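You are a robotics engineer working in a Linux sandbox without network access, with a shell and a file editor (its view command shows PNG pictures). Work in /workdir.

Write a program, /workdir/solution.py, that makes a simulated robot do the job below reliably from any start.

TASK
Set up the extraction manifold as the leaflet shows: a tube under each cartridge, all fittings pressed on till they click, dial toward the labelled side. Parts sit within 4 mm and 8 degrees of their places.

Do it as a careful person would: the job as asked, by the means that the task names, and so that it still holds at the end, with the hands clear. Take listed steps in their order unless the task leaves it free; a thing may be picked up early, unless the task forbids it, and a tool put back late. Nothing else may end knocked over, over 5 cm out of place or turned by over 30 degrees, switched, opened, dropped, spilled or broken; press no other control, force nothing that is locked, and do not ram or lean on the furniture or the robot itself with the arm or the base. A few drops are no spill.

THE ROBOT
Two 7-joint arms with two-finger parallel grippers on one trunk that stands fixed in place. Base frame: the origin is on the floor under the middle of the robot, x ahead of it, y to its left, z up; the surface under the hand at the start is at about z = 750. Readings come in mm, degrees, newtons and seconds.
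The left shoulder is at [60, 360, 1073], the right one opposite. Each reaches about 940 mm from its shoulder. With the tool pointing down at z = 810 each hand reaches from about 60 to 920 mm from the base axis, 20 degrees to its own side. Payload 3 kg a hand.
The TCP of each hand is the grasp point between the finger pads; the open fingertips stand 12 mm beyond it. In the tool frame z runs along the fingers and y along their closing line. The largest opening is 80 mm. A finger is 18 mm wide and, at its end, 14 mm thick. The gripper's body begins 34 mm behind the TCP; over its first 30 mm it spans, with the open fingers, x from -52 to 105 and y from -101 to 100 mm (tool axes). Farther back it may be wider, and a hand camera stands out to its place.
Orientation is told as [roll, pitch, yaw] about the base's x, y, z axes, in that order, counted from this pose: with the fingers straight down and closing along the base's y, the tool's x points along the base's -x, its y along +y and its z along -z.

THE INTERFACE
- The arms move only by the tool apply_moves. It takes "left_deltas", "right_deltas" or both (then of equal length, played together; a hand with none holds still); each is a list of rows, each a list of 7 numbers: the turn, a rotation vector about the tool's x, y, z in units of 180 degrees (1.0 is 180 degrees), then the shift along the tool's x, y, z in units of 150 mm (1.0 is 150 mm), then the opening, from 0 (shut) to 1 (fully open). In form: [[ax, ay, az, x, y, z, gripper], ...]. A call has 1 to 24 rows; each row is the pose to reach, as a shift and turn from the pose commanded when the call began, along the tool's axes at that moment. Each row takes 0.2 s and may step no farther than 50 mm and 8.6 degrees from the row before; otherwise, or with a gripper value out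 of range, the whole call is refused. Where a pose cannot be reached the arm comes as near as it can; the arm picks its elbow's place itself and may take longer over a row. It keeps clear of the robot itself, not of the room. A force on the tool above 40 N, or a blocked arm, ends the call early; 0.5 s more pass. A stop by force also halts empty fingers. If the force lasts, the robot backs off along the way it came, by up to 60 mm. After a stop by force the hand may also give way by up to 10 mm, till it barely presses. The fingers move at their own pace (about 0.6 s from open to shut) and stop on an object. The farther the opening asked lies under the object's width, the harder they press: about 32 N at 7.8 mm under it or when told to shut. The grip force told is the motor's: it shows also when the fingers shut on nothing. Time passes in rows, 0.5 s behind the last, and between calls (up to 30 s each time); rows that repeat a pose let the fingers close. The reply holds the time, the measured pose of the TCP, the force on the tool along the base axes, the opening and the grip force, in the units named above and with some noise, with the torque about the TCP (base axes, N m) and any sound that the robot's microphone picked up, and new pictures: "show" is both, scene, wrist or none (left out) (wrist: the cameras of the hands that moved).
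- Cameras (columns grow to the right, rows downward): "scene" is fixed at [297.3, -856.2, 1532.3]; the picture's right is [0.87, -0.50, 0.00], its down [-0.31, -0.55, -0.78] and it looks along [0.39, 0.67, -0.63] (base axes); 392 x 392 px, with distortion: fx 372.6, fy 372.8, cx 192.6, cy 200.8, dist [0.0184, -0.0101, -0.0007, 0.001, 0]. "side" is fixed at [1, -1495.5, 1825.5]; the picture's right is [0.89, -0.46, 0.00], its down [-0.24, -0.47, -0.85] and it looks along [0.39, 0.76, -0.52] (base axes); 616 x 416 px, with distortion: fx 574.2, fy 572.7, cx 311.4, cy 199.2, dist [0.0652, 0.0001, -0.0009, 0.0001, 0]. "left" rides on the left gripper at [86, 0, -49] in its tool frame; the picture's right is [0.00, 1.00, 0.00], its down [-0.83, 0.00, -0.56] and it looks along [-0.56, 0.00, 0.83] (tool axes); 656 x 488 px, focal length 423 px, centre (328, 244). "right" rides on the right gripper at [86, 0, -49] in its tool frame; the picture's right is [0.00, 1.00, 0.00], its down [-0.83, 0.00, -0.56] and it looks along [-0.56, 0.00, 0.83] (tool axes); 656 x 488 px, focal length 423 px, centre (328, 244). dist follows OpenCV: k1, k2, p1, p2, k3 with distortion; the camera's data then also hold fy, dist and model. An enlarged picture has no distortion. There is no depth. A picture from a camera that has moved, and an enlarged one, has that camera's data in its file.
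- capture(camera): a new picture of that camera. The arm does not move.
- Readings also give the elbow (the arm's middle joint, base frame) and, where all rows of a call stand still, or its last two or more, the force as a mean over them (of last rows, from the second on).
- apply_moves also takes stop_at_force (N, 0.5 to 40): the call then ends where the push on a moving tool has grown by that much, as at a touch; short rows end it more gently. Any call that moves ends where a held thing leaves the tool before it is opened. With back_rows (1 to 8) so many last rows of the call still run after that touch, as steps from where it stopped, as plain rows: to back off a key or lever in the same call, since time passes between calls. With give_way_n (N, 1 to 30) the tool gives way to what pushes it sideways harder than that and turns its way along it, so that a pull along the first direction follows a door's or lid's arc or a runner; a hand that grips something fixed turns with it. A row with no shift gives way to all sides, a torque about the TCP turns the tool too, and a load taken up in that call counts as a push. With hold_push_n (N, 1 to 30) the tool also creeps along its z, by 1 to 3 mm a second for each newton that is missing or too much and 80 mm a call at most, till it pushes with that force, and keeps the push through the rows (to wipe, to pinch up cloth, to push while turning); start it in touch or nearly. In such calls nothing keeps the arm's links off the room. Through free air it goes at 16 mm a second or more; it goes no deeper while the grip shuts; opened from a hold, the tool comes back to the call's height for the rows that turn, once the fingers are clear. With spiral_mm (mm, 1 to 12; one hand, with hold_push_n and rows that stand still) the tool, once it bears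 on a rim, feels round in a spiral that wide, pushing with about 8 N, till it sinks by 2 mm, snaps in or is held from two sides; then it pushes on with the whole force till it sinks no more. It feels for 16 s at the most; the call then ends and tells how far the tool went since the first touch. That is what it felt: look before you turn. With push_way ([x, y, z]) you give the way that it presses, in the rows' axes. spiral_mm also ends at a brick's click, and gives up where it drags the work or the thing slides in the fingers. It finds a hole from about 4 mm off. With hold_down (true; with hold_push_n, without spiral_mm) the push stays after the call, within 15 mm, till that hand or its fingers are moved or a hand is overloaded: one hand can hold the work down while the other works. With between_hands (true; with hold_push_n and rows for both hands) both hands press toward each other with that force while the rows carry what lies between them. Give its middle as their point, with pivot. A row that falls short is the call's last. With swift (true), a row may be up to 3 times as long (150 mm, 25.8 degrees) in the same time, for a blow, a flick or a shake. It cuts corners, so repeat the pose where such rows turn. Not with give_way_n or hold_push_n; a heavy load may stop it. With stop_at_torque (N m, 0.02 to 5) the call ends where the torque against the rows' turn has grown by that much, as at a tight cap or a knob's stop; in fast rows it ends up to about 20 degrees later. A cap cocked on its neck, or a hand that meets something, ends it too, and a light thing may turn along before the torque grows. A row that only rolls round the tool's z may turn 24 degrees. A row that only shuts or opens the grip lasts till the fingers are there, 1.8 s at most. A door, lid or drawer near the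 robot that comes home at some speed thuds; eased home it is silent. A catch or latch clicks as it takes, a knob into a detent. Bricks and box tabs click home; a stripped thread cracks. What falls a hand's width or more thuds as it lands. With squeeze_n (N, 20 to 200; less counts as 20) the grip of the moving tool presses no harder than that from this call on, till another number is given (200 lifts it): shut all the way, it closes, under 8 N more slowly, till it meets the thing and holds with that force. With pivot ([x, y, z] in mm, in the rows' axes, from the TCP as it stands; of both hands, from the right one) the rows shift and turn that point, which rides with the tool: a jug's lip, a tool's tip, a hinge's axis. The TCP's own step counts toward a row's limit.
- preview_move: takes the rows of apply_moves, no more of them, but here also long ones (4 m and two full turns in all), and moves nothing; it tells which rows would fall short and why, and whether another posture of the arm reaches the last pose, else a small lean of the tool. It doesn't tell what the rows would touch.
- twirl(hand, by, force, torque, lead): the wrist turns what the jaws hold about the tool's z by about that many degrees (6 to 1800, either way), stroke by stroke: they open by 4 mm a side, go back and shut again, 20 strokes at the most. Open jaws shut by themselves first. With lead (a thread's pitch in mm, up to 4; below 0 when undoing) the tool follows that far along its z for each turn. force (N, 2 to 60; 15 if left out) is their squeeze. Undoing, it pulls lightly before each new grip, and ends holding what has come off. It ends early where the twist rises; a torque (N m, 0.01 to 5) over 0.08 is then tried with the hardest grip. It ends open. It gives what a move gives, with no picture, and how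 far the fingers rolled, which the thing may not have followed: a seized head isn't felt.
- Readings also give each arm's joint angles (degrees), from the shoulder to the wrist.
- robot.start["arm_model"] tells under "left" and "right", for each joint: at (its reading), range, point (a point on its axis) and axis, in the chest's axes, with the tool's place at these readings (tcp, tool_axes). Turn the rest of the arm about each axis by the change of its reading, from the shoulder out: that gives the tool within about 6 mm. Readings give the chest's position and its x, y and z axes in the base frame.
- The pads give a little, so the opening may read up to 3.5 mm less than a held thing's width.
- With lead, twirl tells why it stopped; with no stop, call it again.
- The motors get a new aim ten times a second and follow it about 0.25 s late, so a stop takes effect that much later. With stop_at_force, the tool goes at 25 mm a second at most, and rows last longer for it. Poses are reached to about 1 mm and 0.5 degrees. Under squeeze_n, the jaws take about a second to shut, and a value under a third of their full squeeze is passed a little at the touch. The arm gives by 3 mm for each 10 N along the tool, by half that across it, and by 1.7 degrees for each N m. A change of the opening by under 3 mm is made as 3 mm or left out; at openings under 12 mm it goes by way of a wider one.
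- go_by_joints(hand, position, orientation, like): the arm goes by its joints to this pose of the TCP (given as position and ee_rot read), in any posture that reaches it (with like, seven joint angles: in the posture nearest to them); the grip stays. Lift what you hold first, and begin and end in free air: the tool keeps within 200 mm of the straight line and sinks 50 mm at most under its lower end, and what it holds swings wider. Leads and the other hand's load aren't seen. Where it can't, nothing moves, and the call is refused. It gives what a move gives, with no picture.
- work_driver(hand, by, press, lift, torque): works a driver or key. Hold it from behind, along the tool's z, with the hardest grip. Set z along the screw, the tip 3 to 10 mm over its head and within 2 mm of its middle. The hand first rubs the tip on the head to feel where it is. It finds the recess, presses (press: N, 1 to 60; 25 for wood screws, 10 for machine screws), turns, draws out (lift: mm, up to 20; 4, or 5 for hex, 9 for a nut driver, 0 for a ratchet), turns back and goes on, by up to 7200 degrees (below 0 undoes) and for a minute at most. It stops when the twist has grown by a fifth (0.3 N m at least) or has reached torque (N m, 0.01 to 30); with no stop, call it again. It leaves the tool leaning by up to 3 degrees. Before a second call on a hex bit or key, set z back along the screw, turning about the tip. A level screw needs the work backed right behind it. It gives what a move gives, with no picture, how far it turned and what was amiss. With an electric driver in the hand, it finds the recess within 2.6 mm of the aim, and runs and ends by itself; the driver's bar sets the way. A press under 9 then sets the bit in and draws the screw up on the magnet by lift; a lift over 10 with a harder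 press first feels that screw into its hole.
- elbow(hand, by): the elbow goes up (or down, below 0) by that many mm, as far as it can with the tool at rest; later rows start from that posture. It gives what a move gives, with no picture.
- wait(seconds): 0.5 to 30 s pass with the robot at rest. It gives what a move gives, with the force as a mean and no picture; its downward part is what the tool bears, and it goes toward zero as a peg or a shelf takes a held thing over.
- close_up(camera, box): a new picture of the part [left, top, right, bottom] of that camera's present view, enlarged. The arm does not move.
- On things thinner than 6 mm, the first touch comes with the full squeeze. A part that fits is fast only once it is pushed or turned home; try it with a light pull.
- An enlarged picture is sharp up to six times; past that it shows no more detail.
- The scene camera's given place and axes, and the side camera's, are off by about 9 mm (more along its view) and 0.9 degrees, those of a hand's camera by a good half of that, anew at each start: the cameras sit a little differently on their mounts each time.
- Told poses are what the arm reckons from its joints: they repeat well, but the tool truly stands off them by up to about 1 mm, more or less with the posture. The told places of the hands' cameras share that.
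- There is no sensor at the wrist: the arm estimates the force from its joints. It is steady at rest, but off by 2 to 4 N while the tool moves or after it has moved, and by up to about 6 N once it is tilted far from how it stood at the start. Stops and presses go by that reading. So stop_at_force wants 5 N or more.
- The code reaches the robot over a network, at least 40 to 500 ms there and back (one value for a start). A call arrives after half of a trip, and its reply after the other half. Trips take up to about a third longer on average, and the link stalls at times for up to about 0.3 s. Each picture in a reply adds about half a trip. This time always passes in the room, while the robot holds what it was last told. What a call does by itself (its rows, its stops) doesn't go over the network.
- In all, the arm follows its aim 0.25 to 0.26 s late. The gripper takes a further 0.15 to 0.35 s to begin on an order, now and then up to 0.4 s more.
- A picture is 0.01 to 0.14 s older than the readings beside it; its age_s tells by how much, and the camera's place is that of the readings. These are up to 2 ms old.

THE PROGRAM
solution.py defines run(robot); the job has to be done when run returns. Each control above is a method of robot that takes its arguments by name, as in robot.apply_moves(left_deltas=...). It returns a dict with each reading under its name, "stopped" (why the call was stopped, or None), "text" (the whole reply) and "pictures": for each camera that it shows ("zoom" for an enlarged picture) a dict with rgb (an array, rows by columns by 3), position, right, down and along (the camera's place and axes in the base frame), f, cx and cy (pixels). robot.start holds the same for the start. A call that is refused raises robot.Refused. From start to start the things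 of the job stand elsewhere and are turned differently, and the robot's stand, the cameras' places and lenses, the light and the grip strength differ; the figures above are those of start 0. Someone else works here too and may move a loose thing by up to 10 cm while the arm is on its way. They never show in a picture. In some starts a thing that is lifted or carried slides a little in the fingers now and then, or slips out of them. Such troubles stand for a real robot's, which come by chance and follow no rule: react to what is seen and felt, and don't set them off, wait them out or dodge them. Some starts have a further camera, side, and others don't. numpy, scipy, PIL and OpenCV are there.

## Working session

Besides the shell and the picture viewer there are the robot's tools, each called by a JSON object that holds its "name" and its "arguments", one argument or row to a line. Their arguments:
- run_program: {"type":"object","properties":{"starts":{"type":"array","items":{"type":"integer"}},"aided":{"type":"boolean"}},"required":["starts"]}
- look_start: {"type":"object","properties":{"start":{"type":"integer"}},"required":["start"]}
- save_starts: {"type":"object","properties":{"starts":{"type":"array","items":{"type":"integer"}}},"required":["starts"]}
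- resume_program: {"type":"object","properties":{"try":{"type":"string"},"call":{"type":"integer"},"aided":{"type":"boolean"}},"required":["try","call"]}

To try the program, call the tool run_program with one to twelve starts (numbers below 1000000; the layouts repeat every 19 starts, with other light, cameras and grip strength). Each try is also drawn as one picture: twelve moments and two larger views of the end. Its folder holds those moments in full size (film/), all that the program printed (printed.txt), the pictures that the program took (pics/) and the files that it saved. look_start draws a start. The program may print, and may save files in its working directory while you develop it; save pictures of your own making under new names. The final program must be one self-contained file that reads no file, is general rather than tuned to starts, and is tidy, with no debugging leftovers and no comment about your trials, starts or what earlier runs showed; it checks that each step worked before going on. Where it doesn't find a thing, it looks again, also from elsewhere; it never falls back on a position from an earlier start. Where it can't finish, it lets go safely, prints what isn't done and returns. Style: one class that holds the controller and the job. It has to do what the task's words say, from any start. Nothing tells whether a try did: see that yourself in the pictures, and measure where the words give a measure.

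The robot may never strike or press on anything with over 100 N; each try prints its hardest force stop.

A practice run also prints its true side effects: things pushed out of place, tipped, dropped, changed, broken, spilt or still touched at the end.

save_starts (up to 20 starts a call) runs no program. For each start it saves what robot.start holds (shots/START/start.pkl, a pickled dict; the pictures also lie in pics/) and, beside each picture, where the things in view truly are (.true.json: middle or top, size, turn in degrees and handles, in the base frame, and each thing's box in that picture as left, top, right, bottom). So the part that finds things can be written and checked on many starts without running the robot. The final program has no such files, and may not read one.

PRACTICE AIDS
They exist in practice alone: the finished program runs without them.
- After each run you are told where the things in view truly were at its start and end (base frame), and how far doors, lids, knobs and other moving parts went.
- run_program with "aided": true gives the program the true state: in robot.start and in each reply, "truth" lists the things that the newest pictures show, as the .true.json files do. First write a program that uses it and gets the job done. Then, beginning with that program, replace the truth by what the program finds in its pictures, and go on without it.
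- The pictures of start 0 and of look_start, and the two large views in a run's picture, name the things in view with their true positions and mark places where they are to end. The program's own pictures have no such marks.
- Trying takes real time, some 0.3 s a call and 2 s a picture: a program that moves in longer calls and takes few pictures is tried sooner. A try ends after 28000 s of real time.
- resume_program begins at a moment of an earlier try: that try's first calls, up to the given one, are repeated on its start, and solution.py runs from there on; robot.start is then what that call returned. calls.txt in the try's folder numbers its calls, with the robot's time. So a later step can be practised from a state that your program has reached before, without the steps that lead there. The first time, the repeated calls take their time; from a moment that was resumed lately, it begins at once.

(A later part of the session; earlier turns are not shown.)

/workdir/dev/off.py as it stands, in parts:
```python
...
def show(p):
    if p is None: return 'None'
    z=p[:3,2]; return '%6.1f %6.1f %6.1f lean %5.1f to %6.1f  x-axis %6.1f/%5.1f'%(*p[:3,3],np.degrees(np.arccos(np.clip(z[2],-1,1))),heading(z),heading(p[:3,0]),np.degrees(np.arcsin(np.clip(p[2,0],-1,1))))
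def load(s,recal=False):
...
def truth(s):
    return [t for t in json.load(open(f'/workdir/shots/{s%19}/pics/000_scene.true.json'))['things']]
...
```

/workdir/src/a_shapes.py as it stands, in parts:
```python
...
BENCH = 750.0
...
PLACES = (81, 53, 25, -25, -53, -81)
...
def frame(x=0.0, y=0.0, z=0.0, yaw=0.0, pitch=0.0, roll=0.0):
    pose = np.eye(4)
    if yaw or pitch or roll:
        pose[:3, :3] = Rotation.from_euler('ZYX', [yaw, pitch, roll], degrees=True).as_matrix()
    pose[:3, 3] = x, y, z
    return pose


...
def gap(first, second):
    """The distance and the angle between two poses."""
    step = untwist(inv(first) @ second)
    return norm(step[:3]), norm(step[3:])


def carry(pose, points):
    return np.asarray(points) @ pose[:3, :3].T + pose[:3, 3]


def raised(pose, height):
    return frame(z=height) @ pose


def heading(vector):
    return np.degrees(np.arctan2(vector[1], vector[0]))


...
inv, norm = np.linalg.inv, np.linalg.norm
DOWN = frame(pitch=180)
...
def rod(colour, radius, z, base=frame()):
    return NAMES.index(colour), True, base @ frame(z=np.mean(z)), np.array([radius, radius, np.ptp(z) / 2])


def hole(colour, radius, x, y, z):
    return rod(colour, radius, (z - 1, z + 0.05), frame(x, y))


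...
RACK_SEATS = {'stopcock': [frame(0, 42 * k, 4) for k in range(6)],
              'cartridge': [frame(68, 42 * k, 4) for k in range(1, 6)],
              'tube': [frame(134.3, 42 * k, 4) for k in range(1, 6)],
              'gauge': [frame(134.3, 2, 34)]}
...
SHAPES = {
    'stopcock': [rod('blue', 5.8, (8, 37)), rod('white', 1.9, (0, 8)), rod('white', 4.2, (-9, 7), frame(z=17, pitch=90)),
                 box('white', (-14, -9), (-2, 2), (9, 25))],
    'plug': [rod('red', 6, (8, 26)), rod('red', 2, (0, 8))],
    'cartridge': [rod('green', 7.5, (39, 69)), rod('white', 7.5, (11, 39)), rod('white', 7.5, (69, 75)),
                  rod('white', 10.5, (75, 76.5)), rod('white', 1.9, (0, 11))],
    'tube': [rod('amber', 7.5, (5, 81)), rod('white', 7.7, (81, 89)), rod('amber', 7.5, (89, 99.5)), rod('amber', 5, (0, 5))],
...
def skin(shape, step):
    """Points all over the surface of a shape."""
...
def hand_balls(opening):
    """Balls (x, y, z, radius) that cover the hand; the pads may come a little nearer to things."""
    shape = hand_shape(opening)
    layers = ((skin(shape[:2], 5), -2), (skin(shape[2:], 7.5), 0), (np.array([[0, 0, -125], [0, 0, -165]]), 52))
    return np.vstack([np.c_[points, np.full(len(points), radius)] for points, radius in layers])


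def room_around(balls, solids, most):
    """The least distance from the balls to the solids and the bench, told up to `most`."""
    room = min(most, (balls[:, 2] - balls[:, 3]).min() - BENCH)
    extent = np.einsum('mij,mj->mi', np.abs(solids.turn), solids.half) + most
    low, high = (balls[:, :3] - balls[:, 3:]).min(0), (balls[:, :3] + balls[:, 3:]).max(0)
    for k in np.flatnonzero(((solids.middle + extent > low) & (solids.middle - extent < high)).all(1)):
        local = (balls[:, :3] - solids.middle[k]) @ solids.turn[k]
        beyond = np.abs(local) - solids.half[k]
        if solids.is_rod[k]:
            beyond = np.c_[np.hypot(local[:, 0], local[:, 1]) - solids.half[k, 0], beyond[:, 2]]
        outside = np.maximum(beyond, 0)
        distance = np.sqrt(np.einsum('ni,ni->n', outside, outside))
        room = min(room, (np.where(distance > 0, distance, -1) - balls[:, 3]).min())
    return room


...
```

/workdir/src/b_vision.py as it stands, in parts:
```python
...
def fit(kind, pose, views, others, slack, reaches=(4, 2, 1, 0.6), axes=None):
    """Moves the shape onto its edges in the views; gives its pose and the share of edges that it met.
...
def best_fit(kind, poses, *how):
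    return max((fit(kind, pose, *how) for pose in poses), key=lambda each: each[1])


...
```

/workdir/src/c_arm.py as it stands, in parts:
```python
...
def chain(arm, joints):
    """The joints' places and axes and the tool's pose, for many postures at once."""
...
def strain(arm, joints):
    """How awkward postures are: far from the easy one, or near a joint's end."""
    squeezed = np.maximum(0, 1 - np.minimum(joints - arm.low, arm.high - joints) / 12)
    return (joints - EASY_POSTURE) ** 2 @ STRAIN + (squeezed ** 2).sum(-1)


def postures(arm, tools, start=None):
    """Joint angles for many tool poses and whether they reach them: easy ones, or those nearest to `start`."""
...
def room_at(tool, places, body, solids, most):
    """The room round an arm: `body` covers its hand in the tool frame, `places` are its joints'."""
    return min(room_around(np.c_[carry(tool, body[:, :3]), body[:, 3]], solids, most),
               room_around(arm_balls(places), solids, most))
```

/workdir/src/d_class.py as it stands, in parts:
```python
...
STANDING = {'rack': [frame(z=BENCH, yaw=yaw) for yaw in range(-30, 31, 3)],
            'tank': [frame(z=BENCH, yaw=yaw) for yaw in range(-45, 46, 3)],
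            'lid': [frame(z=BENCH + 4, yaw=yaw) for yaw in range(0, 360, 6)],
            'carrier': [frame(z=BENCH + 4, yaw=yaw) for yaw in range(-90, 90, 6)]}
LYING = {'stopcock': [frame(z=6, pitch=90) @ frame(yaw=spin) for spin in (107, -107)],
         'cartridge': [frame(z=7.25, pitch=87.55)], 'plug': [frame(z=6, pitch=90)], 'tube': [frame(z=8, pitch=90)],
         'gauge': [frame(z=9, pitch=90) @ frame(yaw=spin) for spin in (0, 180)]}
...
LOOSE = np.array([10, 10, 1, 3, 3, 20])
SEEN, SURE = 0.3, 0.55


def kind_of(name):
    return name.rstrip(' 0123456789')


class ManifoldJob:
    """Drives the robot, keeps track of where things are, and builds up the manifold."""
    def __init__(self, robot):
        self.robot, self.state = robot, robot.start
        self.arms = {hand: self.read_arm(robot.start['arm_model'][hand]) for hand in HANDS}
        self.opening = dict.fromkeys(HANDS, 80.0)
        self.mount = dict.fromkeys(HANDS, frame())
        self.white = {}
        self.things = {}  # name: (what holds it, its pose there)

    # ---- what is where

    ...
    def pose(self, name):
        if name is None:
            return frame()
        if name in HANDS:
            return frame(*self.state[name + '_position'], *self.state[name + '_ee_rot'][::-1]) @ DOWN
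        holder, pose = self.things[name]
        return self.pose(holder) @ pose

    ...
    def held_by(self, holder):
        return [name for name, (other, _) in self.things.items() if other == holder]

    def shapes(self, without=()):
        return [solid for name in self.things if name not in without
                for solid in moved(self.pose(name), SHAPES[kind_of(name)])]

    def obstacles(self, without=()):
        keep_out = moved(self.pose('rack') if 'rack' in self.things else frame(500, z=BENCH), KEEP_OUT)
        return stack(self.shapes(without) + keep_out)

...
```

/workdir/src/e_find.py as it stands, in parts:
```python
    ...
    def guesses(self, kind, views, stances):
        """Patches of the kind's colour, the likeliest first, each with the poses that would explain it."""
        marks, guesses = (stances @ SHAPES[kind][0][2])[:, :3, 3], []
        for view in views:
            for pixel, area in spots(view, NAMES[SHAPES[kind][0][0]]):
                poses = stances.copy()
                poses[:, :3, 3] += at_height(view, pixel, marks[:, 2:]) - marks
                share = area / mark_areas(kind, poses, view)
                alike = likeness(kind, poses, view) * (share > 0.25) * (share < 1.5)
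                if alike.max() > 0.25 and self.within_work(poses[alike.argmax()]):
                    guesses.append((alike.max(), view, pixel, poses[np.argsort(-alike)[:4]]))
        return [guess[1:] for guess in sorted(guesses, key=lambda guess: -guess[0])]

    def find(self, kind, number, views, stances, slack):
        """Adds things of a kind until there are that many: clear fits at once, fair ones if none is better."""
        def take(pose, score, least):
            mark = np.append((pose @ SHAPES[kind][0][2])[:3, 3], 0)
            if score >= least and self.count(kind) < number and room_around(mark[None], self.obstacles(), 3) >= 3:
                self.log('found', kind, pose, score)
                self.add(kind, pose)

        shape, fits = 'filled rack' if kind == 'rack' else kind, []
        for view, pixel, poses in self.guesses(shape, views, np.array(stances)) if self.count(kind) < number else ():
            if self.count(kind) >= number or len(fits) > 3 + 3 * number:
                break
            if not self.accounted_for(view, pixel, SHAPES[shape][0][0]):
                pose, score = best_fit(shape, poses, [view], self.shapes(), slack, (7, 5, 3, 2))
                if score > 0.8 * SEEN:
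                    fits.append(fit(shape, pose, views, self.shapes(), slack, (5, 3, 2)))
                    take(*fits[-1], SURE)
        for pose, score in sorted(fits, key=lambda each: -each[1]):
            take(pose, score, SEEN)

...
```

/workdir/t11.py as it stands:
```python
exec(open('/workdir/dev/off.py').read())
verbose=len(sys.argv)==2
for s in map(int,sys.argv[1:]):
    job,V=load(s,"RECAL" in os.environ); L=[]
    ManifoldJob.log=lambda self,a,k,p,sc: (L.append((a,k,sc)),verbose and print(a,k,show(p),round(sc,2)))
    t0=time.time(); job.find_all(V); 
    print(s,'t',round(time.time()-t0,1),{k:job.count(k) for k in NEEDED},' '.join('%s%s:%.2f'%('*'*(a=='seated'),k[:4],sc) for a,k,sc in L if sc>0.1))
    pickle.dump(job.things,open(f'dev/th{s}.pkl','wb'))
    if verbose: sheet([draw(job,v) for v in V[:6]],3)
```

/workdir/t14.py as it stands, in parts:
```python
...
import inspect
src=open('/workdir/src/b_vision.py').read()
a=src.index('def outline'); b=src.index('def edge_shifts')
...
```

```bash
cd /workdir && cat >> dev/off.py <<'EOF'
KN={'glass manifold tank':('tank',(0,11.5,61)),'white tube carrier':('carrier',(0,0,51)),'white manifold lid':('lid',(0,0,21)),'amber test tube':('tube',(0,0,50)),'blue stopcock':('stopcock',(-4,0,18.5)),'green sorbent cartridge':('cartridge',(0,0,38.2))}
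EOF
cat > t18.py <<'EOF'
exec(open('/workdir/dev/off.py').read())
for s in range(12):
    job=ManifoldJob(SimpleNamespace(start=pickle.load(open(f'dev/sv{s}.pkl','rb'))[1])); job.things=pickle.load(open(f'dev/th{s}.pkl','rb'))
    out=[]
    for t in truth(s):
        if t['name'] not in KN: out.append('?'+t['name']); continue
        k,c=KN[t['name']]
        P=[job.pose(n) for n in job.things if kind_of(n)==k]
        p=min(P,key=lambda p:norm(carry(p,c)-t['centre'])); e=carry(p,c)-t['centre']
        x='%s %.1f,%.1f,%.1f'%(k[:3],*e)
        if k in STANDING: x+='/%.1f'%((heading(p[:3,0])-90-t['yaw']+90)%180-90)
        elif t['tilt']>30: x+='/%.0f|%.0f'%((heading(p[:3,2])-t['yaw']+90)%180-90,np.degrees(np.arccos(p[2,2]))-t['tilt'])
        if k!='tube' or norm(e)>2: out.append(x)
    print(s,' '.join(out))
EOF
python3 t18.py
```

```text
0 tan -0.1,-1.9,-0.1/-0.2 car -1.4,-2.3,0.1/-0.8 lid -1.9,-2.5,0.1/-0.5 sto -5.6,-3.7,-0.1/89|1 car -0.6,-1.2,-0.7/-0|0 sto 0.4,-0.2,-0.2/90|-0 car 31.2,0.8,0.9/-0|3 sto 0.6,0.4,0.2/90|2 car 0.2,-0.3,0.3 sto 0.3,-0.2,-1.2/90|0 car 0.2,-0.2,0.4
1 tan -0.7,-0.2,-0.2/-0.2 car -1.5,0.6,-0.1/-0.2 lid -1.1,-0.5,-0.1/-0.2 sto 1.0,-0.4,-1.3/88|-3 car 0.5,0.9,-0.2/1|-0 sto 0.7,0.6,-0.3/90|-1 car 0.4,1.2,-0.3/-0|0 sto -0.5,-0.9,-1.0/-90|-1 car -0.2,1.0,-0.2 sto 0.3,0.8,-0.3/-89|-1 car -0.1,1.0,-0.3
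2 tan 0.1,0.2,-0.1/-0.4 car -0.4,-0.2,0.1/-0.1 lid -0.6,-1.0,0.0/-0.2 sto -1.6,-0.1,-0.6/-90|1 car -0.6,-0.2,0.3/1|1 sto -1.7,-0.9,-0.0/90|-1 car 0.5,-1.0,0.1/-0|0 sto 0.2,-0.3,-0.1/-90|0 car -1.7,-0.3,-0.1 sto -1.6,-0.6,0.1/90|1 car -1.6,-0.2,-0.1
3 tan 1.2,2.0,-0.1/-0.7 car 0.3,-0.1,0.0/-0.4 lid 0.2,-0.2,0.0/-0.5 tub 1.6,1.6,0.5 tub 1.6,1.7,0.5 tub 1.4,1.7,0.5 sto 1.5,1.2,-0.5/-89|-1 car 0.9,0.8,-1.2/-0|-2 sto 2.4,1.1,-1.0/89|-0 car 1.3,1.4,-0.3/1|2 sto 2.9,0.9,-0.5/-89|3 car 1.4,1.3,0.4 sto 1.8,1.3,-0.5/90|1 car 1.6,1.3,0.4
4 tan 0.7,1.3,-0.1/0.2 car 0.2,0.6,0.1/-0.2 lid -0.0,0.2,0.0/-0.2 sto 0.0,-0.5,-0.3/89|3 car 0.6,-0.8,0.5/0|2 sto 0.6,-0.6,-0.4/89|1 car -0.4,-1.3,-0.1/0|1 sto 0.8,0.1,-0.2/-90|0 car -0.3,-0.2,0.1 sto -0.1,-0.1,-0.2/-89|2 car -0.2,-0.1,-0.0
5 tan 1.3,0.4,0.0/-0.2 car -0.4,0.2,0.0/0.2 lid -0.1,-0.7,-0.1/0.2 sto 0.6,0.0,-0.3/90|-0 car 0.5,-0.1,-0.2/0|2 sto 0.6,-0.3,-0.5/-90|-1 car 0.5,-0.4,-0.0/-0|0 sto 1.5,0.0,-0.0/-90|2 car 0.6,-0.2,-0.1 sto 1.1,0.1,-0.5/90|0 car 0.6,-0.1,-0.0
6 tan 0.7,-0.6,0.0/0.3 car -0.4,-0.4,0.2/0.4 lid -0.6,-1.3,0.2/0.3 sto 6.0,3.6,-0.2/90|0 car 30.8,-8.7,0.1/1|2 sto 0.3,-0.8,-0.8/90|1 car -0.3,-1.0,0.4/-0|1 sto 0.7,-0.4,-0.4/-90|2 car 0.4,-0.5,-0.0 sto 0.3,-1.2,-0.6/-90|-1 car 0.5,-0.4,0.0
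7 tan 0.5,0.5,-0.1/0.1 car -0.9,-0.1,-0.1/0.5 lid -1.2,0.6,-0.2/0.3 sto -1.5,1.0,-0.1/89|3 car -0.6,1.5,-0.2/7|1 sto -1.1,0.5,-0.4/-90|1 car -1.1,0.2,-0.2/-1|-0 sto -0.3,0.6,-0.1/90|3 car -0.9,1.0,-0.0 sto 0.3,0.9,-0.2/89|-0 car -1.0,1.1,-0.0
8 tan 0.6,0.0,0.1/-0.1 car -0.4,0.1,0.0/-0.6 lid -0.4,-0.2,0.1/-0.5 sto 0.6,-0.6,-0.6/-90|1 car -13.8,-28.4,2.0/-0|7 sto 0.9,-0.1,-0.2/90|-0 car -0.3,-0.0,0.8/1|3 sto 0.4,0.7,-0.3/90|1 car 0.8,-0.1,0.3 sto 0.2,-0.4,-0.4/-89|-0 car 1.0,-0.1,0.2
9 tan 0.5,0.2,-0.1/0.1 car -0.2,0.5,0.0/0.0 lid -0.5,-0.4,0.1/0.1 sto -0.6,-0.1,-0.8/-89|-2 car -0.1,-0.2,-0.2/73|-1 sto 0.2,-0.4,-0.5/-90|-0 car 0.4,-0.3,-0.3/0|-1 sto 0.3,-0.9,-0.3/-90|-1 car 0.0,0.0,-0.0 sto -1.0,-0.1,-0.2/89|0 car 0.1,0.0,0.0
10 tan -0.0,0.6,-0.1/-0.4 car -0.5,0.9,0.1/-0.2 lid 0.1,0.4,0.1/-0.0 sto 0.1,-0.9,-0.5/89|0 car 0.0,-0.2,-0.0/-0|0 sto 0.6,-0.5,-0.5/89|-0 car -0.2,-0.1,-0.7/0|-1 sto -0.4,0.5,-0.2/90|1 car 0.2,0.3,-0.1 sto -0.3,-0.3,-0.3/89|1 car 0.3,0.3,-0.2
11 tan 1.5,1.3,-0.0/-0.2 car 0.5,0.5,0.1/-0.3 lid 1.6,0.5,0.0/-0.3 sto 1.0,0.2,-0.5/-89|-1 car 0.8,-0.4,-0.4/81|-2 sto 0.9,0.9,-0.2/-90|1 car 0.2,-0.0,0.2/82|1 sto 0.9,0.7,-0.4/-90|2 car 0.7,-0.2,0.2 sto 1.1,1.0,-0.2/-90|0 car 0.7,-0.1,0.2
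```

```bash
cd /workdir && cat > t19.py <<'EOF'
exec(open('/workdir/dev/off.py').read())
def hyps(k,p):
    m=SHAPES[k][0][2]; c=(p@m)[:3,3]; z=p[:3,2]
    out=[]
    for flip in (0,180):
        for st in LYING[k]:
            q=frame(z=BENCH,yaw=heading(z)+flip)@st; q[:2,3]+=c[:2]-(q@m)[:2,3]; out.append(q)
    return out
for s in map(int,sys.argv[1:]):
    job,V=load(s); job.things=pickle.load(open(f'dev/th{s}.pkl','rb')); o=[]
    for n in job.things:
        k=kind_of(n)
        if k in RACK_SEATS and job.things[n][0] is None:
            o.append(k[:2]+' '+'/'.join('%.0f'%(100*fit(k,q,V,job.shapes([n]),LOOSE,(4,3,2))[1]) for q in hyps(k,job.pose(n))))
    print(s,'  '.join(o))
EOF
export OMP_NUM_THREADS=1 OPENBLAS_NUM_THREADS=1; time (python3 t19.py 0 1 2 3 4 5 > o1.txt &  python3 t19.py 6 7 8 9 10 11 > o2.txt; wait); cat o1.txt o2.txt
```

```text
0 ca 59/46  ca 59/68  st 60/64/47/47  st 60/68/47/46  st 60/70/50/49  st 51/55/44/42  st 44/51/39/36  pl 56/43
1 ca 67/60  ca 71/62  st 54/62/45/43  st 54/60/44/42  st 56/59/45/45  st 57/60/43/42  st 53/53/37/37  pl 64/48
2 ca 62/54  ca 53/48  st 51/60/45/42  st 61/67/51/48  st 63/66/50/55  st 57/62/45/46  st 46/53/43/39  pl 65/51
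3 ca 58/54  ca 62/53  st 48/55/38/34  st 45/54/40/40  st 41/50/35/33  st 44/48/37/37  st 45/48/38/36  pl 51/38
4 ca 67/62  ca 60/56  st 57/65/53/52  st 46/54/38/38  st 53/67/41/41  st 55/60/44/43  st 53/61/45/45  pl 58/48
5 ca 72/70  ca 77/72  st 66/74/58/59  st 58/68/52/46  st 62/68/51/47  st 64/70/56/55  st 62/69/50/49  pl 67/54
6 ca 74/65  ca 65/74  st 59/69/50/50  st 53/67/46/42  st 61/69/49/51  st 63/68/49/50  st 58/65/49/46  pl 71/54
7 ca 65/58  ca 67/57  st 52/58/44/43  st 53/61/43/40  st 57/61/43/43  st 55/63/45/47  st 53/60/46/47  pl 54/45
8 ca 59/56  ca 54/63  st 54/56/43/43  st 52/60/44/42  st 47/54/42/42  st 47/53/40/38  st 44/51/42/43  pl 68/54
9 ca 69/62  ca 66/57  st 51/58/41/39  st 57/64/45/46  st 56/58/43/47  st 56/64/46/44  st 59/65/46/45  pl 63/51
10 ca 66/59  ca 54/40  st 54/61/46/44  st 54/58/44/44  st 59/64/47/47  st 57/61/48/49  st 49/58/43/41  pl 64/52
11 ca 68/63  ca 66/63  st 60/65/47/46  st 62/74/53/50  st 56/59/42/42  st 55/59/41/41  st 52/59/43/42  pl 62/49
real	0m11.930s
user	0m22.070s
sys	0m0.212s
```

```bash
cd /workdir && python3 - <<'EOF'
p='src/a_shapes.py'; s=open(p).read()
s=s.replace("rod('white', 1.9, (0, 11))],","rod('white', 1.9, (0, 11)), hole('dark', 6.2, 0, 0, 76.5)],")
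open(p,'w').write(s)
p='src/e_find.py'; s=open(p).read()
s=s.replace("""                    guesses.append((alike.max(), view, pixel, poses[np.argsort(-alike)[:4]]))
""","""                    guesses.append((alike.max(), view, pixel, distinct(poses[np.argsort(-alike)])))
""")
s=s.replace("""                pose, score = best_fit(shape, poses, [view], self.shapes(), slack, (7, 5, 3, 2))
                if score > 0.8 * SEEN:
                    fits.append(fit(shape, pose, views, self.shapes(), slack, (5, 3, 2)))
""","""                rough = [fit(shape, pose, [view], self.shapes(), slack, (7, 5, 3, 2)) for pose in poses]
                best = max(score for _, score in rough)
                if best > 0.8 * SEEN:
                    poses = [pose for pose, score in rough if score > 0.65 * best]
                    fits.append(best_fit(shape, poses, views, self.shapes(), slack, (5, 3, 2)))
""")
open(p,'w').write(s)
p='src/b_vision.py'; s=open(p).read()
s=s.rstrip()+'''


def distinct(poses, most=6):
    """The first few poses that are turned clearly otherwise than all before them."""
    chosen = []
    while len(poses) and len(chosen) < most:
        chosen.append(poses[0])
        poses = poses[np.einsum('nij,ij->n', poses[:, :3, :3], poses[0, :3, :3]) < 1 + 2 * np.cos(np.radians(20))]
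    return chosen

'''
open(p,'w').write(s)
EOF
export OMP_NUM_THREADS=1 OPENBLAS_NUM_THREADS=1; (python3 t11.py 0 1 2 3 4 5 > o1.txt &  python3 t11.py 6 7 8 9 10 11 > o2.txt; wait); cat o1.txt o2.txt | sed "s/{.*}//; s/\*.*gaug/gaug/"; python3 t18.py | grep -o "[a-z]* [-0-9.]*,[-0-9.]*,[^ ]*" | awk '{split($2,a,","); if (a[1]*a[1]+a[2]*a[2]>9) print}'; python3 t19.py 0 5 8 11;  python3 t14.py cartridge
```

```text
0 t 30.0  rack:0.64 tank:0.50 lid:0.60 carr:0.47 gaug:0.47 cart:0.55 cart:0.66 stop:0.63 stop:0.69 stop:0.71 stop:0.56 stop:0.54 plug:0.57
1 t 17.8  rack:0.63 tank:0.64 lid:0.72 carr:0.37 gaug:0.51 cart:0.67 cart:0.69 stop:0.62 stop:0.61 stop:0.60 stop:0.63 stop:0.58 plug:0.64
2 t 18.1  rack:0.60 tank:0.47 lid:0.80 carr:0.64 gaug:0.51 cart:0.56 cart:0.63 stop:0.60 stop:0.66 stop:0.66 stop:0.62 stop:0.53 plug:0.65
3 t 25.3  rack:0.54 tank:0.37 lid:0.68 carr:0.58 gaug:0.47 cart:0.56 cart:0.61 stop:0.57 stop:0.56 stop:0.52 stop:0.51 stop:0.48 plug:0.54
4 t 18.8  rack:0.54 tank:0.54 lid:0.78 carr:0.64 gaug:0.51 cart:0.64 cart:0.62 stop:0.67 stop:0.56 stop:0.64 stop:0.63 stop:0.62 plug:0.60
5 t 12.9  rack:0.61 tank:0.44 lid:0.77 carr:0.63 gaug:0.59 cart:0.71 cart:0.61 stop:0.75 stop:0.69 stop:0.69 stop:0.70 stop:0.69 plug:0.65
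6 t 13.9  rack:0.58 tank:0.54 lid:0.78 carr:0.64 gaug:0.55 cart:0.75 cart:0.60 stop:0.69 stop:0.66 stop:0.65 stop:0.69 stop:0.69 plug:0.73
7 t 12.9  rack:0.59 tank:0.54 lid:0.75 carr:0.57 gaug:0.48 cart:0.63 cart:0.67 stop:0.57 stop:0.62 stop:0.64 stop:0.62 stop:0.61 plug:0.55
8 t 28.1  rack:0.56 tank:0.65 lid:0.74 carr:0.53 gaug:0.47 cart:0.62 cart:0.58 stop:0.58 stop:0.61 stop:0.56 stop:0.54 stop:0.52 plug:0.71
9 t 15.3  rack:0.62 tank:0.56 lid:0.70 carr:0.59 gaug:0.55 cart:0.65 cart:0.68 stop:0.60 stop:0.65 stop:0.58 stop:0.62 stop:0.65 plug:0.65
10 t 19.9  rack:0.58 tank:0.55 lid:0.78 carr:0.65 gaug:0.54 cart:0.65 cart:0.54 stop:0.59 stop:0.60 stop:0.62 stop:0.63 stop:0.57 plug:0.62
11 t 15.2  rack:0.58 tank:0.53 lid:0.71 carr:0.59 gaug:0.56 cart:0.66 cart:0.65 stop:0.68 stop:0.72 stop:0.61 stop:0.58 stop:0.57 plug:0.64
lid -1.9,-2.5,0.1/-0.5
sto -5.7,3.4,-1.1/88|-3
sto 2.9,0.9,-0.5/-89|3
car 30.9,8.2,0.3/0|3
car 30.4,6.1,0.9/0|3
car -17.0,-26.4,1.8/81|6
0 ca 57/43  ca 68/52  st 60/63/47/47  st 60/68/47/45  st 61/70/51/49  st 50/55/45/42  st 45/51/38/37  pl 55/42
5 ca 71/66  ca 60/76  st 65/74/58/58  st 58/68/52/46  st 62/68/51/47  st 64/68/55/54  st 62/69/49/48  pl 68/54
8 ca 62/51  ca 59/46  st 54/57/43/44  st 52/60/44/42  st 47/54/42/42  st 46/53/40/38  st 44/51/42/43  pl 69/54
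11 ca 67/55  ca 64/63  st 60/65/47/46  st 62/74/53/50  st 56/59/42/42  st 53/60/40/40  st 51/57/42/42  pl 62/49
== cartridge 24
  green  [0.0, 0.0, 54.0] [7.5, 7.5, 15.0] r-0.1 cx-0.1 cy+0.0 z0+0.1 z1-0.4
  white  [0.0, 0.0, 25.0] [7.5, 7.5, 14.0] r-0.1 cx-0.1 cy+0.0 z0-0.2 z1+0.1
  white  [0.0, 0.0, 72.0] [7.5, 7.5, 3.0] r+0.0 cx+0.0 cy-0.0 z0-0.4
  white  [0.0, 0.0, 75.8] [10.5, 10.5, 0.8] r+0.0 cx+0.1 cy-0.0 z0+0.5 z1-0.2
  white  [0.0, 0.0, 5.5] [1.9, 1.9, 5.5] r-0.6 cx-0.0 cy+0.0 z0-0.1
  dark   [0.0, 0.0, 76.0] [6.2, 6.2, 0.5] r-0.1 cx+0.1 cy-0.1 z0+0.8 z1-0.1
```

```bash
cd /workdir && python3 - <<'EOF'
p='src/e_find.py'; s=open(p).read()
s=s.replace("distinct(poses[np.argsort(-alike)])","poses[np.argsort(-alike)[:4]]")
a=s.index("                rough = [fit("); b=s.index("                    take(*fits[-1], SURE)")
s=s[:a]+"""                pose, score = best_fit(shape, poses, [view], self.shapes(), slack, (7, 5, 3, 2))
                if score > 0.8 * SEEN:
                    fits.append(best_fit(shape, twins(shape, pose), views, self.shapes(), slack, (5, 3, 1.5)))
"""+s[b:]
open(p,'w').write(s)
p='src/b_vision.py'; s=open(p).read()
s=s[:s.index('def distinct')]+'''def twins(kind, pose):
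    """The pose and those that look much like it: end for end, or with a stopcock's handle on the other side."""
    mark = frame(*(pose @ SHAPES[kind][0][2])[:3, 3])
    ends = [pose, mark @ frame(yaw=180) @ inv(mark) @ pose] if kind in RACK_SEATS or kind == 'lid' else [pose]
    spins = [0, -146 * np.sign(pose[2, 1])] if kind == 'stopcock' else [0]
    return [end @ frame(yaw=spin) for end in ends for spin in spins]

'''
open(p,'w').write(s)
EOF
cat > t20.py <<'EOF'
exec(open('/workdir/dev/off.py').read())
for st in LYING['stopcock']:
    print([show(p) for p in twins('stopcock',st)][:2])
EOF
python3 t20.py
```

```text
['   0.0    0.0    6.0 lean  90.0 to    0.0  x-axis   90.0/ 17.0', '   0.0    0.0    6.0 lean  90.0 to    0.0  x-axis  -90.0/-51.0']
['   0.0    0.0    6.0 lean  90.0 to    0.0  x-axis  -90.0/ 17.0', '   0.0    0.0    6.0 lean  90.0 to    0.0  x-axis   90.0/-51.0']
```

```bash
cd /workdir && sed -i 's/\[0, -146 \* np.sign/[0, 146 * np.sign/' src/b_vision.py && python3 t20.py && export OMP_NUM_THREADS=1 OPENBLAS_NUM_THREADS=1; (python3 t11.py 0 1 2 3 4 5 > o1.txt &  python3 t11.py 6 7 8 9 10 11 > o2.txt; wait); cat o1.txt o2.txt | sed "s/{.*}//; s/\*.*gaug/gaug/"; python3 t18.py | grep -o "[a-z]* [-0-9.]*,[-0-9.]*,[^ ]*" | awk '{split($2,a,","); if (a[1]*a[1]+a[2]*a[2]>9) print}'
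```

```text
['   0.0    0.0    6.0 lean  90.0 to    0.0  x-axis   90.0/ 17.0', '   0.0    0.0    6.0 lean  90.0 to    0.0  x-axis  -90.0/ 17.0']
['   0.0    0.0    6.0 lean  90.0 to    0.0  x-axis  -90.0/ 17.0', '   0.0    0.0    6.0 lean  90.0 to    0.0  x-axis   90.0/ 17.0']
0 t 25.7  rack:0.60 tank:0.46 lid:0.56 carr:0.39 gaug:0.45 cart:0.64 cart:0.53 stop:0.59 stop:0.64 stop:0.68 stop:0.52 stop:0.49 plug:0.54
1 t 15.1  rack:0.62 tank:0.60 lid:0.71 carr:0.51 gaug:0.51 cart:0.62 cart:0.68 stop:0.59 stop:0.56 stop:0.57 stop:0.58 stop:0.56 plug:0.59
2 t 23.2  rack:0.55 tank:0.42 lid:0.76 carr:0.58 gaug:0.49 cart:0.59 cart:0.55 stop:0.57 stop:0.63 stop:0.63 stop:0.58 stop:0.50 plug:0.61
3 t 37.2  rack:0.47 tank:0.34 lid:0.61 carr:0.51 gaug:0.47 cart:0.57 cart:0.50 stop:0.53 stop:0.50 stop:0.47 stop:0.45 stop:0.43 plug:0.47
4 t 24.1  rack:0.47 tank:0.49 lid:0.73 carr:0.57 gaug:0.51 cart:0.59 cart:0.55 stop:0.59 stop:0.60 stop:0.58 stop:0.59 stop:0.56 plug:0.55
5 t 17.4  rack:0.55 tank:0.41 lid:0.72 carr:0.56 gaug:0.57 cart:0.64 cart:0.76 stop:0.71 stop:0.64 stop:0.65 stop:0.68 stop:0.65 plug:0.66
6 t 21.5  rack:0.52 tank:0.50 lid:0.74 carr:0.54 gaug:0.55 cart:0.72 cart:0.70 stop:0.65 stop:0.63 stop:0.59 stop:0.66 stop:0.64 plug:0.69
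7 t 28.5  rack:0.54 tank:0.52 lid:0.73 carr:0.52 gaug:0.48 cart:0.58 cart:0.63 stop:0.57 stop:0.62 stop:0.60 stop:0.57 stop:0.54 plug:0.52
8 t 26.2  rack:0.52 tank:0.62 lid:0.72 carr:0.49 gaug:0.46 cart:0.61 cart:0.57 stop:0.56 stop:0.53 stop:0.50 stop:0.50 stop:0.45 plug:0.59
9 t 22.7  rack:0.58 tank:0.52 lid:0.68 carr:0.62 gaug:0.55 cart:0.61 cart:0.65 stop:0.62 stop:0.55 stop:0.61 stop:0.55 stop:0.63 plug:0.61
10 t 26.2  rack:0.53 tank:0.52 lid:0.74 carr:0.60 gaug:0.54 cart:0.62 cart:0.50 stop:0.57 stop:0.55 stop:0.59 stop:0.59 stop:0.55 plug:0.57
11 t 20.5  rack:0.52 tank:0.49 lid:0.63 carr:0.53 gaug:0.56 cart:0.60 cart:0.63 stop:0.62 stop:0.69 stop:0.56 stop:0.56 stop:0.55 plug:0.61
lid -1.7,-2.7,0.0/-0.5
sto -5.7,3.3,-1.2/87|-3
sto 2.9,0.9,-0.5/-90|4
```

```bash
cd /workdir && sed -i 's/SEEN, SURE = 0.3, 0.55/SEEN, SURE = 0.3, 0.48/' src/d_class.py && python3 - <<'EOF'
p='src/c_arm.py'; s=open(p).read()
s=s.rstrip()+'''


# ---------------------------------------------------------------- grips

# The width in the jaws, the fingertips' height on a standing thing, and the TCP's place along a lying one.
GRIP = {'stopcock': (12, 26, 35), 'plug': (12, 12, 23), 'cartridge': (15, 44.5, 59), 'tube': (15, 78, 88),
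        'gauge': (42, 33, 45), 'carrier': (12, 81, 0), 'lid': (16, 30, 0)}
ROUND = ('plug', 'cartridge', 'tube')
PLAY = 10  # how much wider than the thing the jaws open


def upright(pose):
    return pose[2, 2] > 0.8


def pad_depth(tilt):
    """How far the pads of a tilted hand reach under its TCP."""
    return 12 * np.cos(np.radians(tilt)) + 9 * abs(np.sin(np.radians(tilt)))


def grips(kind, pose, to_stand):
    """The tool poses, in the thing's frame, by which it may be taken, and what speaks against each."""
    _, tips, along = GRIP[kind]
    if upright(pose):
        spins = range(0, 360, 15) if kind in ROUND + ('stopcock',) else (0, 180)
        tilts = (0, -8, 8, -16, 16, -25) if kind != 'stopcock' else (0, -12)
        return [(frame(z=(45 if kind == 'gauge' else tips + pad_depth(tilt)), yaw=spin, pitch=tilt) @ DOWN, abs(tilt) / 25)
                for spin in spins for tilt in tilts]
    if to_stand:
        ways = [(along, 0, tilt, abs(tilt - 50) / 50) for tilt in (50, 45, 55, 40)]
    else:
        middle = SHAPES[kind][0][2][2, 3]
        ways = [(place, yaw + skew, tilt, abs(tilt) / 80 + abs(skew) / 30 + abs(place - middle) / 100)
                for place in (middle, along) for yaw in (0, 180) for skew in (0, -15, 15) for tilt in (0, -20, 20, 40, 55)]
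    found = []
    for place, yaw, tilt, cost in ways:
        x, y, z = carry(pose, (0, 0, place))
        height = max(z - 6, BENCH + 0.8) + pad_depth(tilt)
        found.append((inv(pose) @ frame(x, y, height, heading(pose[:3, 2]) + yaw, tilt) @ DOWN, cost))
    return found

'''
open(p,'w').write(s)
p='src/d_class.py'; s=open(p).read()
s=s.replace('''

def kind_of(name):''','''
# The leaflet's steps: what goes on or into what, its seat there, and how far under the mouth that seat lies.
# A number stands for the thing that was placed in that step.
STEPS = [('carrier', 'tank', frame(z=5), 117),
         *(('tube', 'carrier', frame(y=y, z=4), 59) for y in PLACES[:5]),
         ('lid', 'tank', frame(z=113), 9),
         *(('stopcock', 'lid', frame(y=y, z=20), 8) for y in PLACES[:5]),
         ('plug', 'lid', frame(y=PLACES[5], z=20), 8),
         *(('cartridge', step, frame(z=29), 8) for step in range(7, 12)),
         ('gauge', 'lid', frame(37, z=21), 10)]
RACK_DEPTH = {'stopcock': 9.2, 'plug': 9.2, 'cartridge': 29.5, 'tube': 40, 'gauge': 10}


def kind_of(name):''')
s=s.replace("        self.things = {}  # name: (what holds it, its pose there)\n","        self.things = {}  # name: (what holds it, its pose there)\n        self.placed = []\n")
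open(p,'w').write(s)
EOF
cat > src/f_plan.py <<'EOF'

    # ---- planning

    def room_for(self, hand, tool, posture, opening, solids, lift):
        """The room that the open hand has at a tool pose, behind it and over it; none where the arm can't follow."""
        arm, body = self.arms[hand], hand_balls(opening)
        room = room_at(tool, chain(arm, posture[None])[0][0], body, solids, 9)
        if room < 2.5:
            return room
        tools = np.array([tool @ frame(z=-20), tool @ frame(z=-60), raised(tool, 15), raised(tool, lift + 15)])
        joints, reached = postures(arm, tools, [posture] * len(tools))
        if not reached.all():
            return 0
        return min(room, *(room_at(each, at, body, solids, 9) for each, at in zip(tools, chain(arm, joints)[0])))

    def transfer(self, name, start, host, seats, depth, costs=0, allowed=None):
        """The best hand and grip that take a thing from `start` to one of the seats on the host, if any do."""
        kind, solids, best = kind_of(name), self.obstacles([name]), None
        opening, goals = GRIP[kind][0] + PLAY, self.pose(host) @ np.array(seats)
        held, against = map(np.array, zip(*grips(kind, start, upright(goals[0]))))
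        lift = RACK_DEPTH.get(kind, 10) if upright(start) else 10
        for hand, arm in self.arms.items():
            taking, reached = postures(arm, start @ held)
            rooms = [self.room_for(hand, start @ grip, posture, opening, solids, lift) if within else 0
                     for grip, posture, within in zip(held, taking, reached)]
            first = against + strain(arm, taking) + cramp(np.array(rooms)) + 0.2 * (hand != self.working)
            usable = [k for k in np.argsort(first) if first[k] < np.inf]
            if kind in ROUND:  # which way it is turned at the start doesn't matter at the goal
                usable = list({held[k, 2, 2].round(3) + 10 * np.sign(held[k, 2, 0]): k for k in usable[::-1]}.values())
            if not usable:
                continue
            pairs = np.array(list(itertools.product(usable, range(len(goals)))))
            tools = goals[pairs[:, 1]] @ held[pairs[:, 0]]
            leaving, reached = postures(arm, tools)
            total = first[pairs[:, 0]] + strain(arm, leaving) + np.broadcast_to(costs, len(goals))[pairs[:, 1]]
            for k in sorted(np.flatnonzero(reached), key=total.__getitem__):
                if best and total[k] >= best.cost:
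                    break
                cost = total[k] + cramp(self.room_for(hand, tools[k], leaving[k], opening, solids, depth))
                grip, goal = pairs[k]
                if cost < (best.cost if best else np.inf) and (not allowed or allowed(goals[goal])):
                    best = SimpleNamespace(name=name, hand=hand, grip=held[grip], host=host, seat=seats[goal],
                                           depth=depth, lift=lift, cost=cost)
        return best

    def to_seat(self, name, start, step):
        """The move that does a step of the leaflet."""
        kind, host, seat, depth = step
        spins = range(0, 360, 15) if kind in ROUND else (0, 180) if kind == 'carrier' else (0,)
        if upright(start):
            return self.transfer(name, start, host, [seat @ frame(yaw=spin) for spin in spins], depth)

    def to_rack(self, name, start, toward):
        """The move that stands a thing in a free hole of the rack, as near to a point as may be."""
        kind, rack = kind_of(name), self.pose('rack')
        taken = [self.things[other][1][:2, 3] for other in self.held_by('rack')]
        farthest = norm(start[:2, 3] - toward) - 20 if upright(start) else np.inf
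        seats = [seat @ frame(yaw=spin) for seat in RACK_SEATS.get(kind, ()) for spin in range(0, 360, 15)
                 if all(norm(seat[:2, 3] - place) > 12 for place in taken) and norm((rack @ seat)[:2, 3] - toward) < farthest]
        if seats:
            costs = [norm((rack @ seat)[:2, 3] - toward) / 150 for seat in seats]
            return self.transfer(name, start, 'rack', seats, RACK_DEPTH[kind], costs)

    def to_bench(self, name, start, toward):
        """The move that lays a lying thing down where it can be taken for standing up."""
        kind, solids, rack = kind_of(name), self.obstacles([name]), self.pose('rack')
        if upright(start):
            return None
        flat = min((frame(yaw=heading(start[:3, 2])) @ stance for stance in LYING[kind]), key=lambda pose: gap(pose, start)[1])
        if kind in ROUND:
            flat = flat @ frame(yaw=heading((inv(flat) @ start)[:3, 0]))
        flat[:2, 3] -= (flat @ SHAPES[kind][0][2])[:2, 3]
        body = np.c_[(points := skin(SHAPES[kind], 10)), np.zeros(len(points))]
        seats = [seat for y in range(-270, 300, 45) for yaw in range(0, 360, 30)
                 for seat in [frame(-80, y, 0, yaw) @ flat]
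                 if room_around(np.c_[carry(raised(rack @ seat, 2), body[:, :3]), body[:, 3]], solids, 25, -np.inf) >= 25]
        if seats:
            return self.transfer(name, start, 'rack', seats, 0, allowed=lambda pose: self.to_rack(name, pose, toward))

    def plan(self, step):
        """The next move toward a step: the step itself, a stop on the way, or clearing a neighbour away."""
        kind, host, seat, _ = step
        toward = (self.pose(host) @ seat)[:2, 3]
        free = sorted((name for name in self.things if name not in self.placed + ['rack', 'tank']),
                      key=lambda name: norm(self.pose(name)[:2, 3] - toward))
        wanted = [name for name in free if kind_of(name) == kind]
        nearby = [name for name in free if name not in wanted and kind_of(name) in RACK_SEATS and not upright(self.pose(name))
                  and any(gap(self.pose(name), self.pose(other))[0] < 200 for other in wanted)]
        for names, how, aim in ((wanted, self.to_seat, step), (wanted, self.to_rack, toward), (wanted, self.to_bench, toward),
                                (nearby, self.to_rack, toward), (nearby, self.to_bench, toward)):
            for name in names:
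                move = how(name, self.pose(name), aim)
                if move:
                    return move
        raise RuntimeError(f'no {kind} can be reached' if wanted else f'no {kind} is to be seen')
EOF
python3 - <<'EOF'
p='/workdir/src/c_arm.py'; s=open(p).read()
s=s.rstrip()+'''


def cramp(room):
    """What speaks against a pose with that much room round the hand."""
    return np.where(room < 2.5, np.inf, ((9 - room) / 6.5) ** 2)

'''
open(p,'w').write(s)
p='/workdir/src/a_shapes.py'; s=open(p).read()
s=s.replace("def room_around(balls, solids, most):","def room_around(balls, solids, most, floor=BENCH):").replace(".min() - BENCH)",".min() - floor)")
open(p,'w').write(s)
p='/workdir/src/d_class.py'; s=open(p).read()
s=s.replace("        self.placed = []\n","        self.placed = []\n        self.working = 'right'\n")
open(p,'w').write(s)
EOF
cat > t21.py <<'EOF'
exec(open('/workdir/dev/off.py').read())
def tl(T):
    y,p,r=Rotation.from_matrix((T@DOWN)[:3,:3]).as_euler('ZYX',degrees=True); return '%.0f/%.0f'%(y,p)
for s in map(int,sys.argv[1:]):
    job=ManifoldJob(SimpleNamespace(start=pickle.load(open(f'dev/sv{s}.pkl','rb'))[1])); job.things=pickle.load(open(f'dev/th{s}.pkl','rb'))
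    out=[]; t0=time.time()
    while len(job.placed)<len(STEPS) and len(out)<60:
        kind,host,seat,depth=STEPS[len(job.placed)]
        if isinstance(host,int): host=job.placed[host]
        try: m=job.plan((kind,host,seat,depth))
        except RuntimeError as e:
            left=[n for n in job.things if kind_of(n)==kind and n not in job.placed]
            out.append('FAIL '+str(e)+' '+show(inv(job.pose('rack'))@job.pose(left[0])))
            job.things[left[0]]=(host,seat); job.placed.append(left[0]); continue
        a=job.pose(m.name)@m.grip; job.things[m.name]=(m.host,m.seat); b=job.pose(m.name)@m.grip; job.working=m.hand
        fin=m.host!='rack'
        if fin: job.placed.append(m.name)
        out.append('%s%s %s %s>%s%s %.1f'%(m.name[:2],m.name[-1] if m.name[-1].isdigit() else '',m.hand[0].upper(),tl(a),tl(b),'' if fin else ' @%.0f,%.0f'%tuple(m.seat[:2,3]),m.cost))
    print(s,'rack x %.0f'%job.pose('rack')[0,3],'n',len(out),'t %.0f'%(time.time()-t0),' | '.join(out if len(sys.argv)<4 else [o for o in out if 'FAIL' in o or '@-' in o]))
EOF
export OMP_NUM_THREADS=1 OPENBLAS_NUM_THREADS=1; (python3 t21.py 0 > o1.txt &  python3 t21.py 4 > o2.txt; wait); cat o1.txt o2.txt
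```

```text
Still running in the background as job /tmp/bash_jobs.1000/df8704bc784b (pid 2795).
```

```bash
cd /workdir && kill -- -$(cat /tmp/bash_jobs.1000/df8704bc784b/pid); cat o1.txt o2.txt; sed -i "s/^        out.append('%s%s %s/        if 'V' in os.environ: print(out[-1:],round(time.time()-t0,1),flush=True)\n&/" t21.py; export OMP_NUM_THREADS=1 OPENBLAS_NUM_THREADS=1; (V=1 timeout 100 python3 t21.py 0 > o1.txt &  V=1 timeout 100 python3 t21.py 4 > o2.txt; wait); cat o1.txt o2.txt
```

```text
[] 0.1
['ca R -4/0>-4/0 0.1'] 0.8
['tu1 R 60/-16>86/-16 1.3'] 5.2
['tu2 L -60/-8>-75/-8 @134,42 2.1'] 5.6
['tu2 R 60/-16>86/-16 1.5'] 9.7
['tu3 L -60/-8>-60/-8 @134,84 2.3'] 15.0
['tu3 L -60/-8>-75/-8 @134,42 2.1'] 15.5
['tu3 R 60/-16>86/-16 1.5'] 18.0
['tu4 L -60/0>-60/0 @134,126 2.6'] 22.2
['tu4 L -60/-8>-60/-8 @134,84 2.4'] 27.0
['tu4 L -60/-8>-75/-8 @134,42 2.5'] 27.6
['tu4 R 60/-16>86/-16 1.5'] 29.9
['tu5 L -60/1>-60/0 @134,126 2.7'] 31.8
['tu5 L -60/-8>-60/-8 @134,84 2.6'] 34.0
['tu5 L -60/-8>-75/-8 @134,42 2.6'] 34.5
['tu5 R 60/-16>86/-16 1.5'] 34.7
['li R -4/0>-4/0 0.1'] 35.2
['st1 L -109/50>-27/-40 @0,0 2.7'] 35.8
['st1 R -0/-0>131/-0 0.4'] 47.2
['st4 R 17/-0>77/-1 @-85,203 1.8'] 47.6
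['st4 L 77/50>-28/-40 @0,0 3.0'] 48.2
['st4 R -0/-0>131/-0 0.5'] 60.6
['st3 L -60/-0>-90/-0 @-80,22 2.2'] 61.7
['st3 R -90/50>17/-40 @0,0 3.4'] 62.3
['st3 R -0/-0>86/0 0.2'] 63.6
[] 0.3
['ca R -3/-0>0/0 0.2'] 3.5
['tu1 R 75/0>90/0 0.5'] 5.7
['tu2 R 90/0>90/0 0.5'] 8.1
['tu3 R 90/-0>90/0 0.5'] 10.4
['tu4 R 90/-0>90/0 0.5'] 12.2
['tu5 R 90/-0>90/0 0.5'] 12.3
['li R -3/0>0/0 0.2'] 14.7
['st2 R 103/50>17/-43 @0,84 4.4'] 15.4
['st2 R 15/-0>105/-0 0.2'] 17.0
['st1 L -135/50>-72/-41 @0,168 4.5'] 18.1
['st1 L -60/-0>120/-0 0.5'] 36.9
['st4 L -72/-0>-102/-0 @-75,-248 2.1'] 38.2
['st4 R -102/50>17/-40 @0,84 4.5'] 38.9
['st4 R 0/-0>90/0 0.2'] 82.9
['st3 R 103/-0>73/3 @-73,292 2.1'] 84.3
['st3 L -107/50>-13/-40 @0,0 4.3'] 85.2
```

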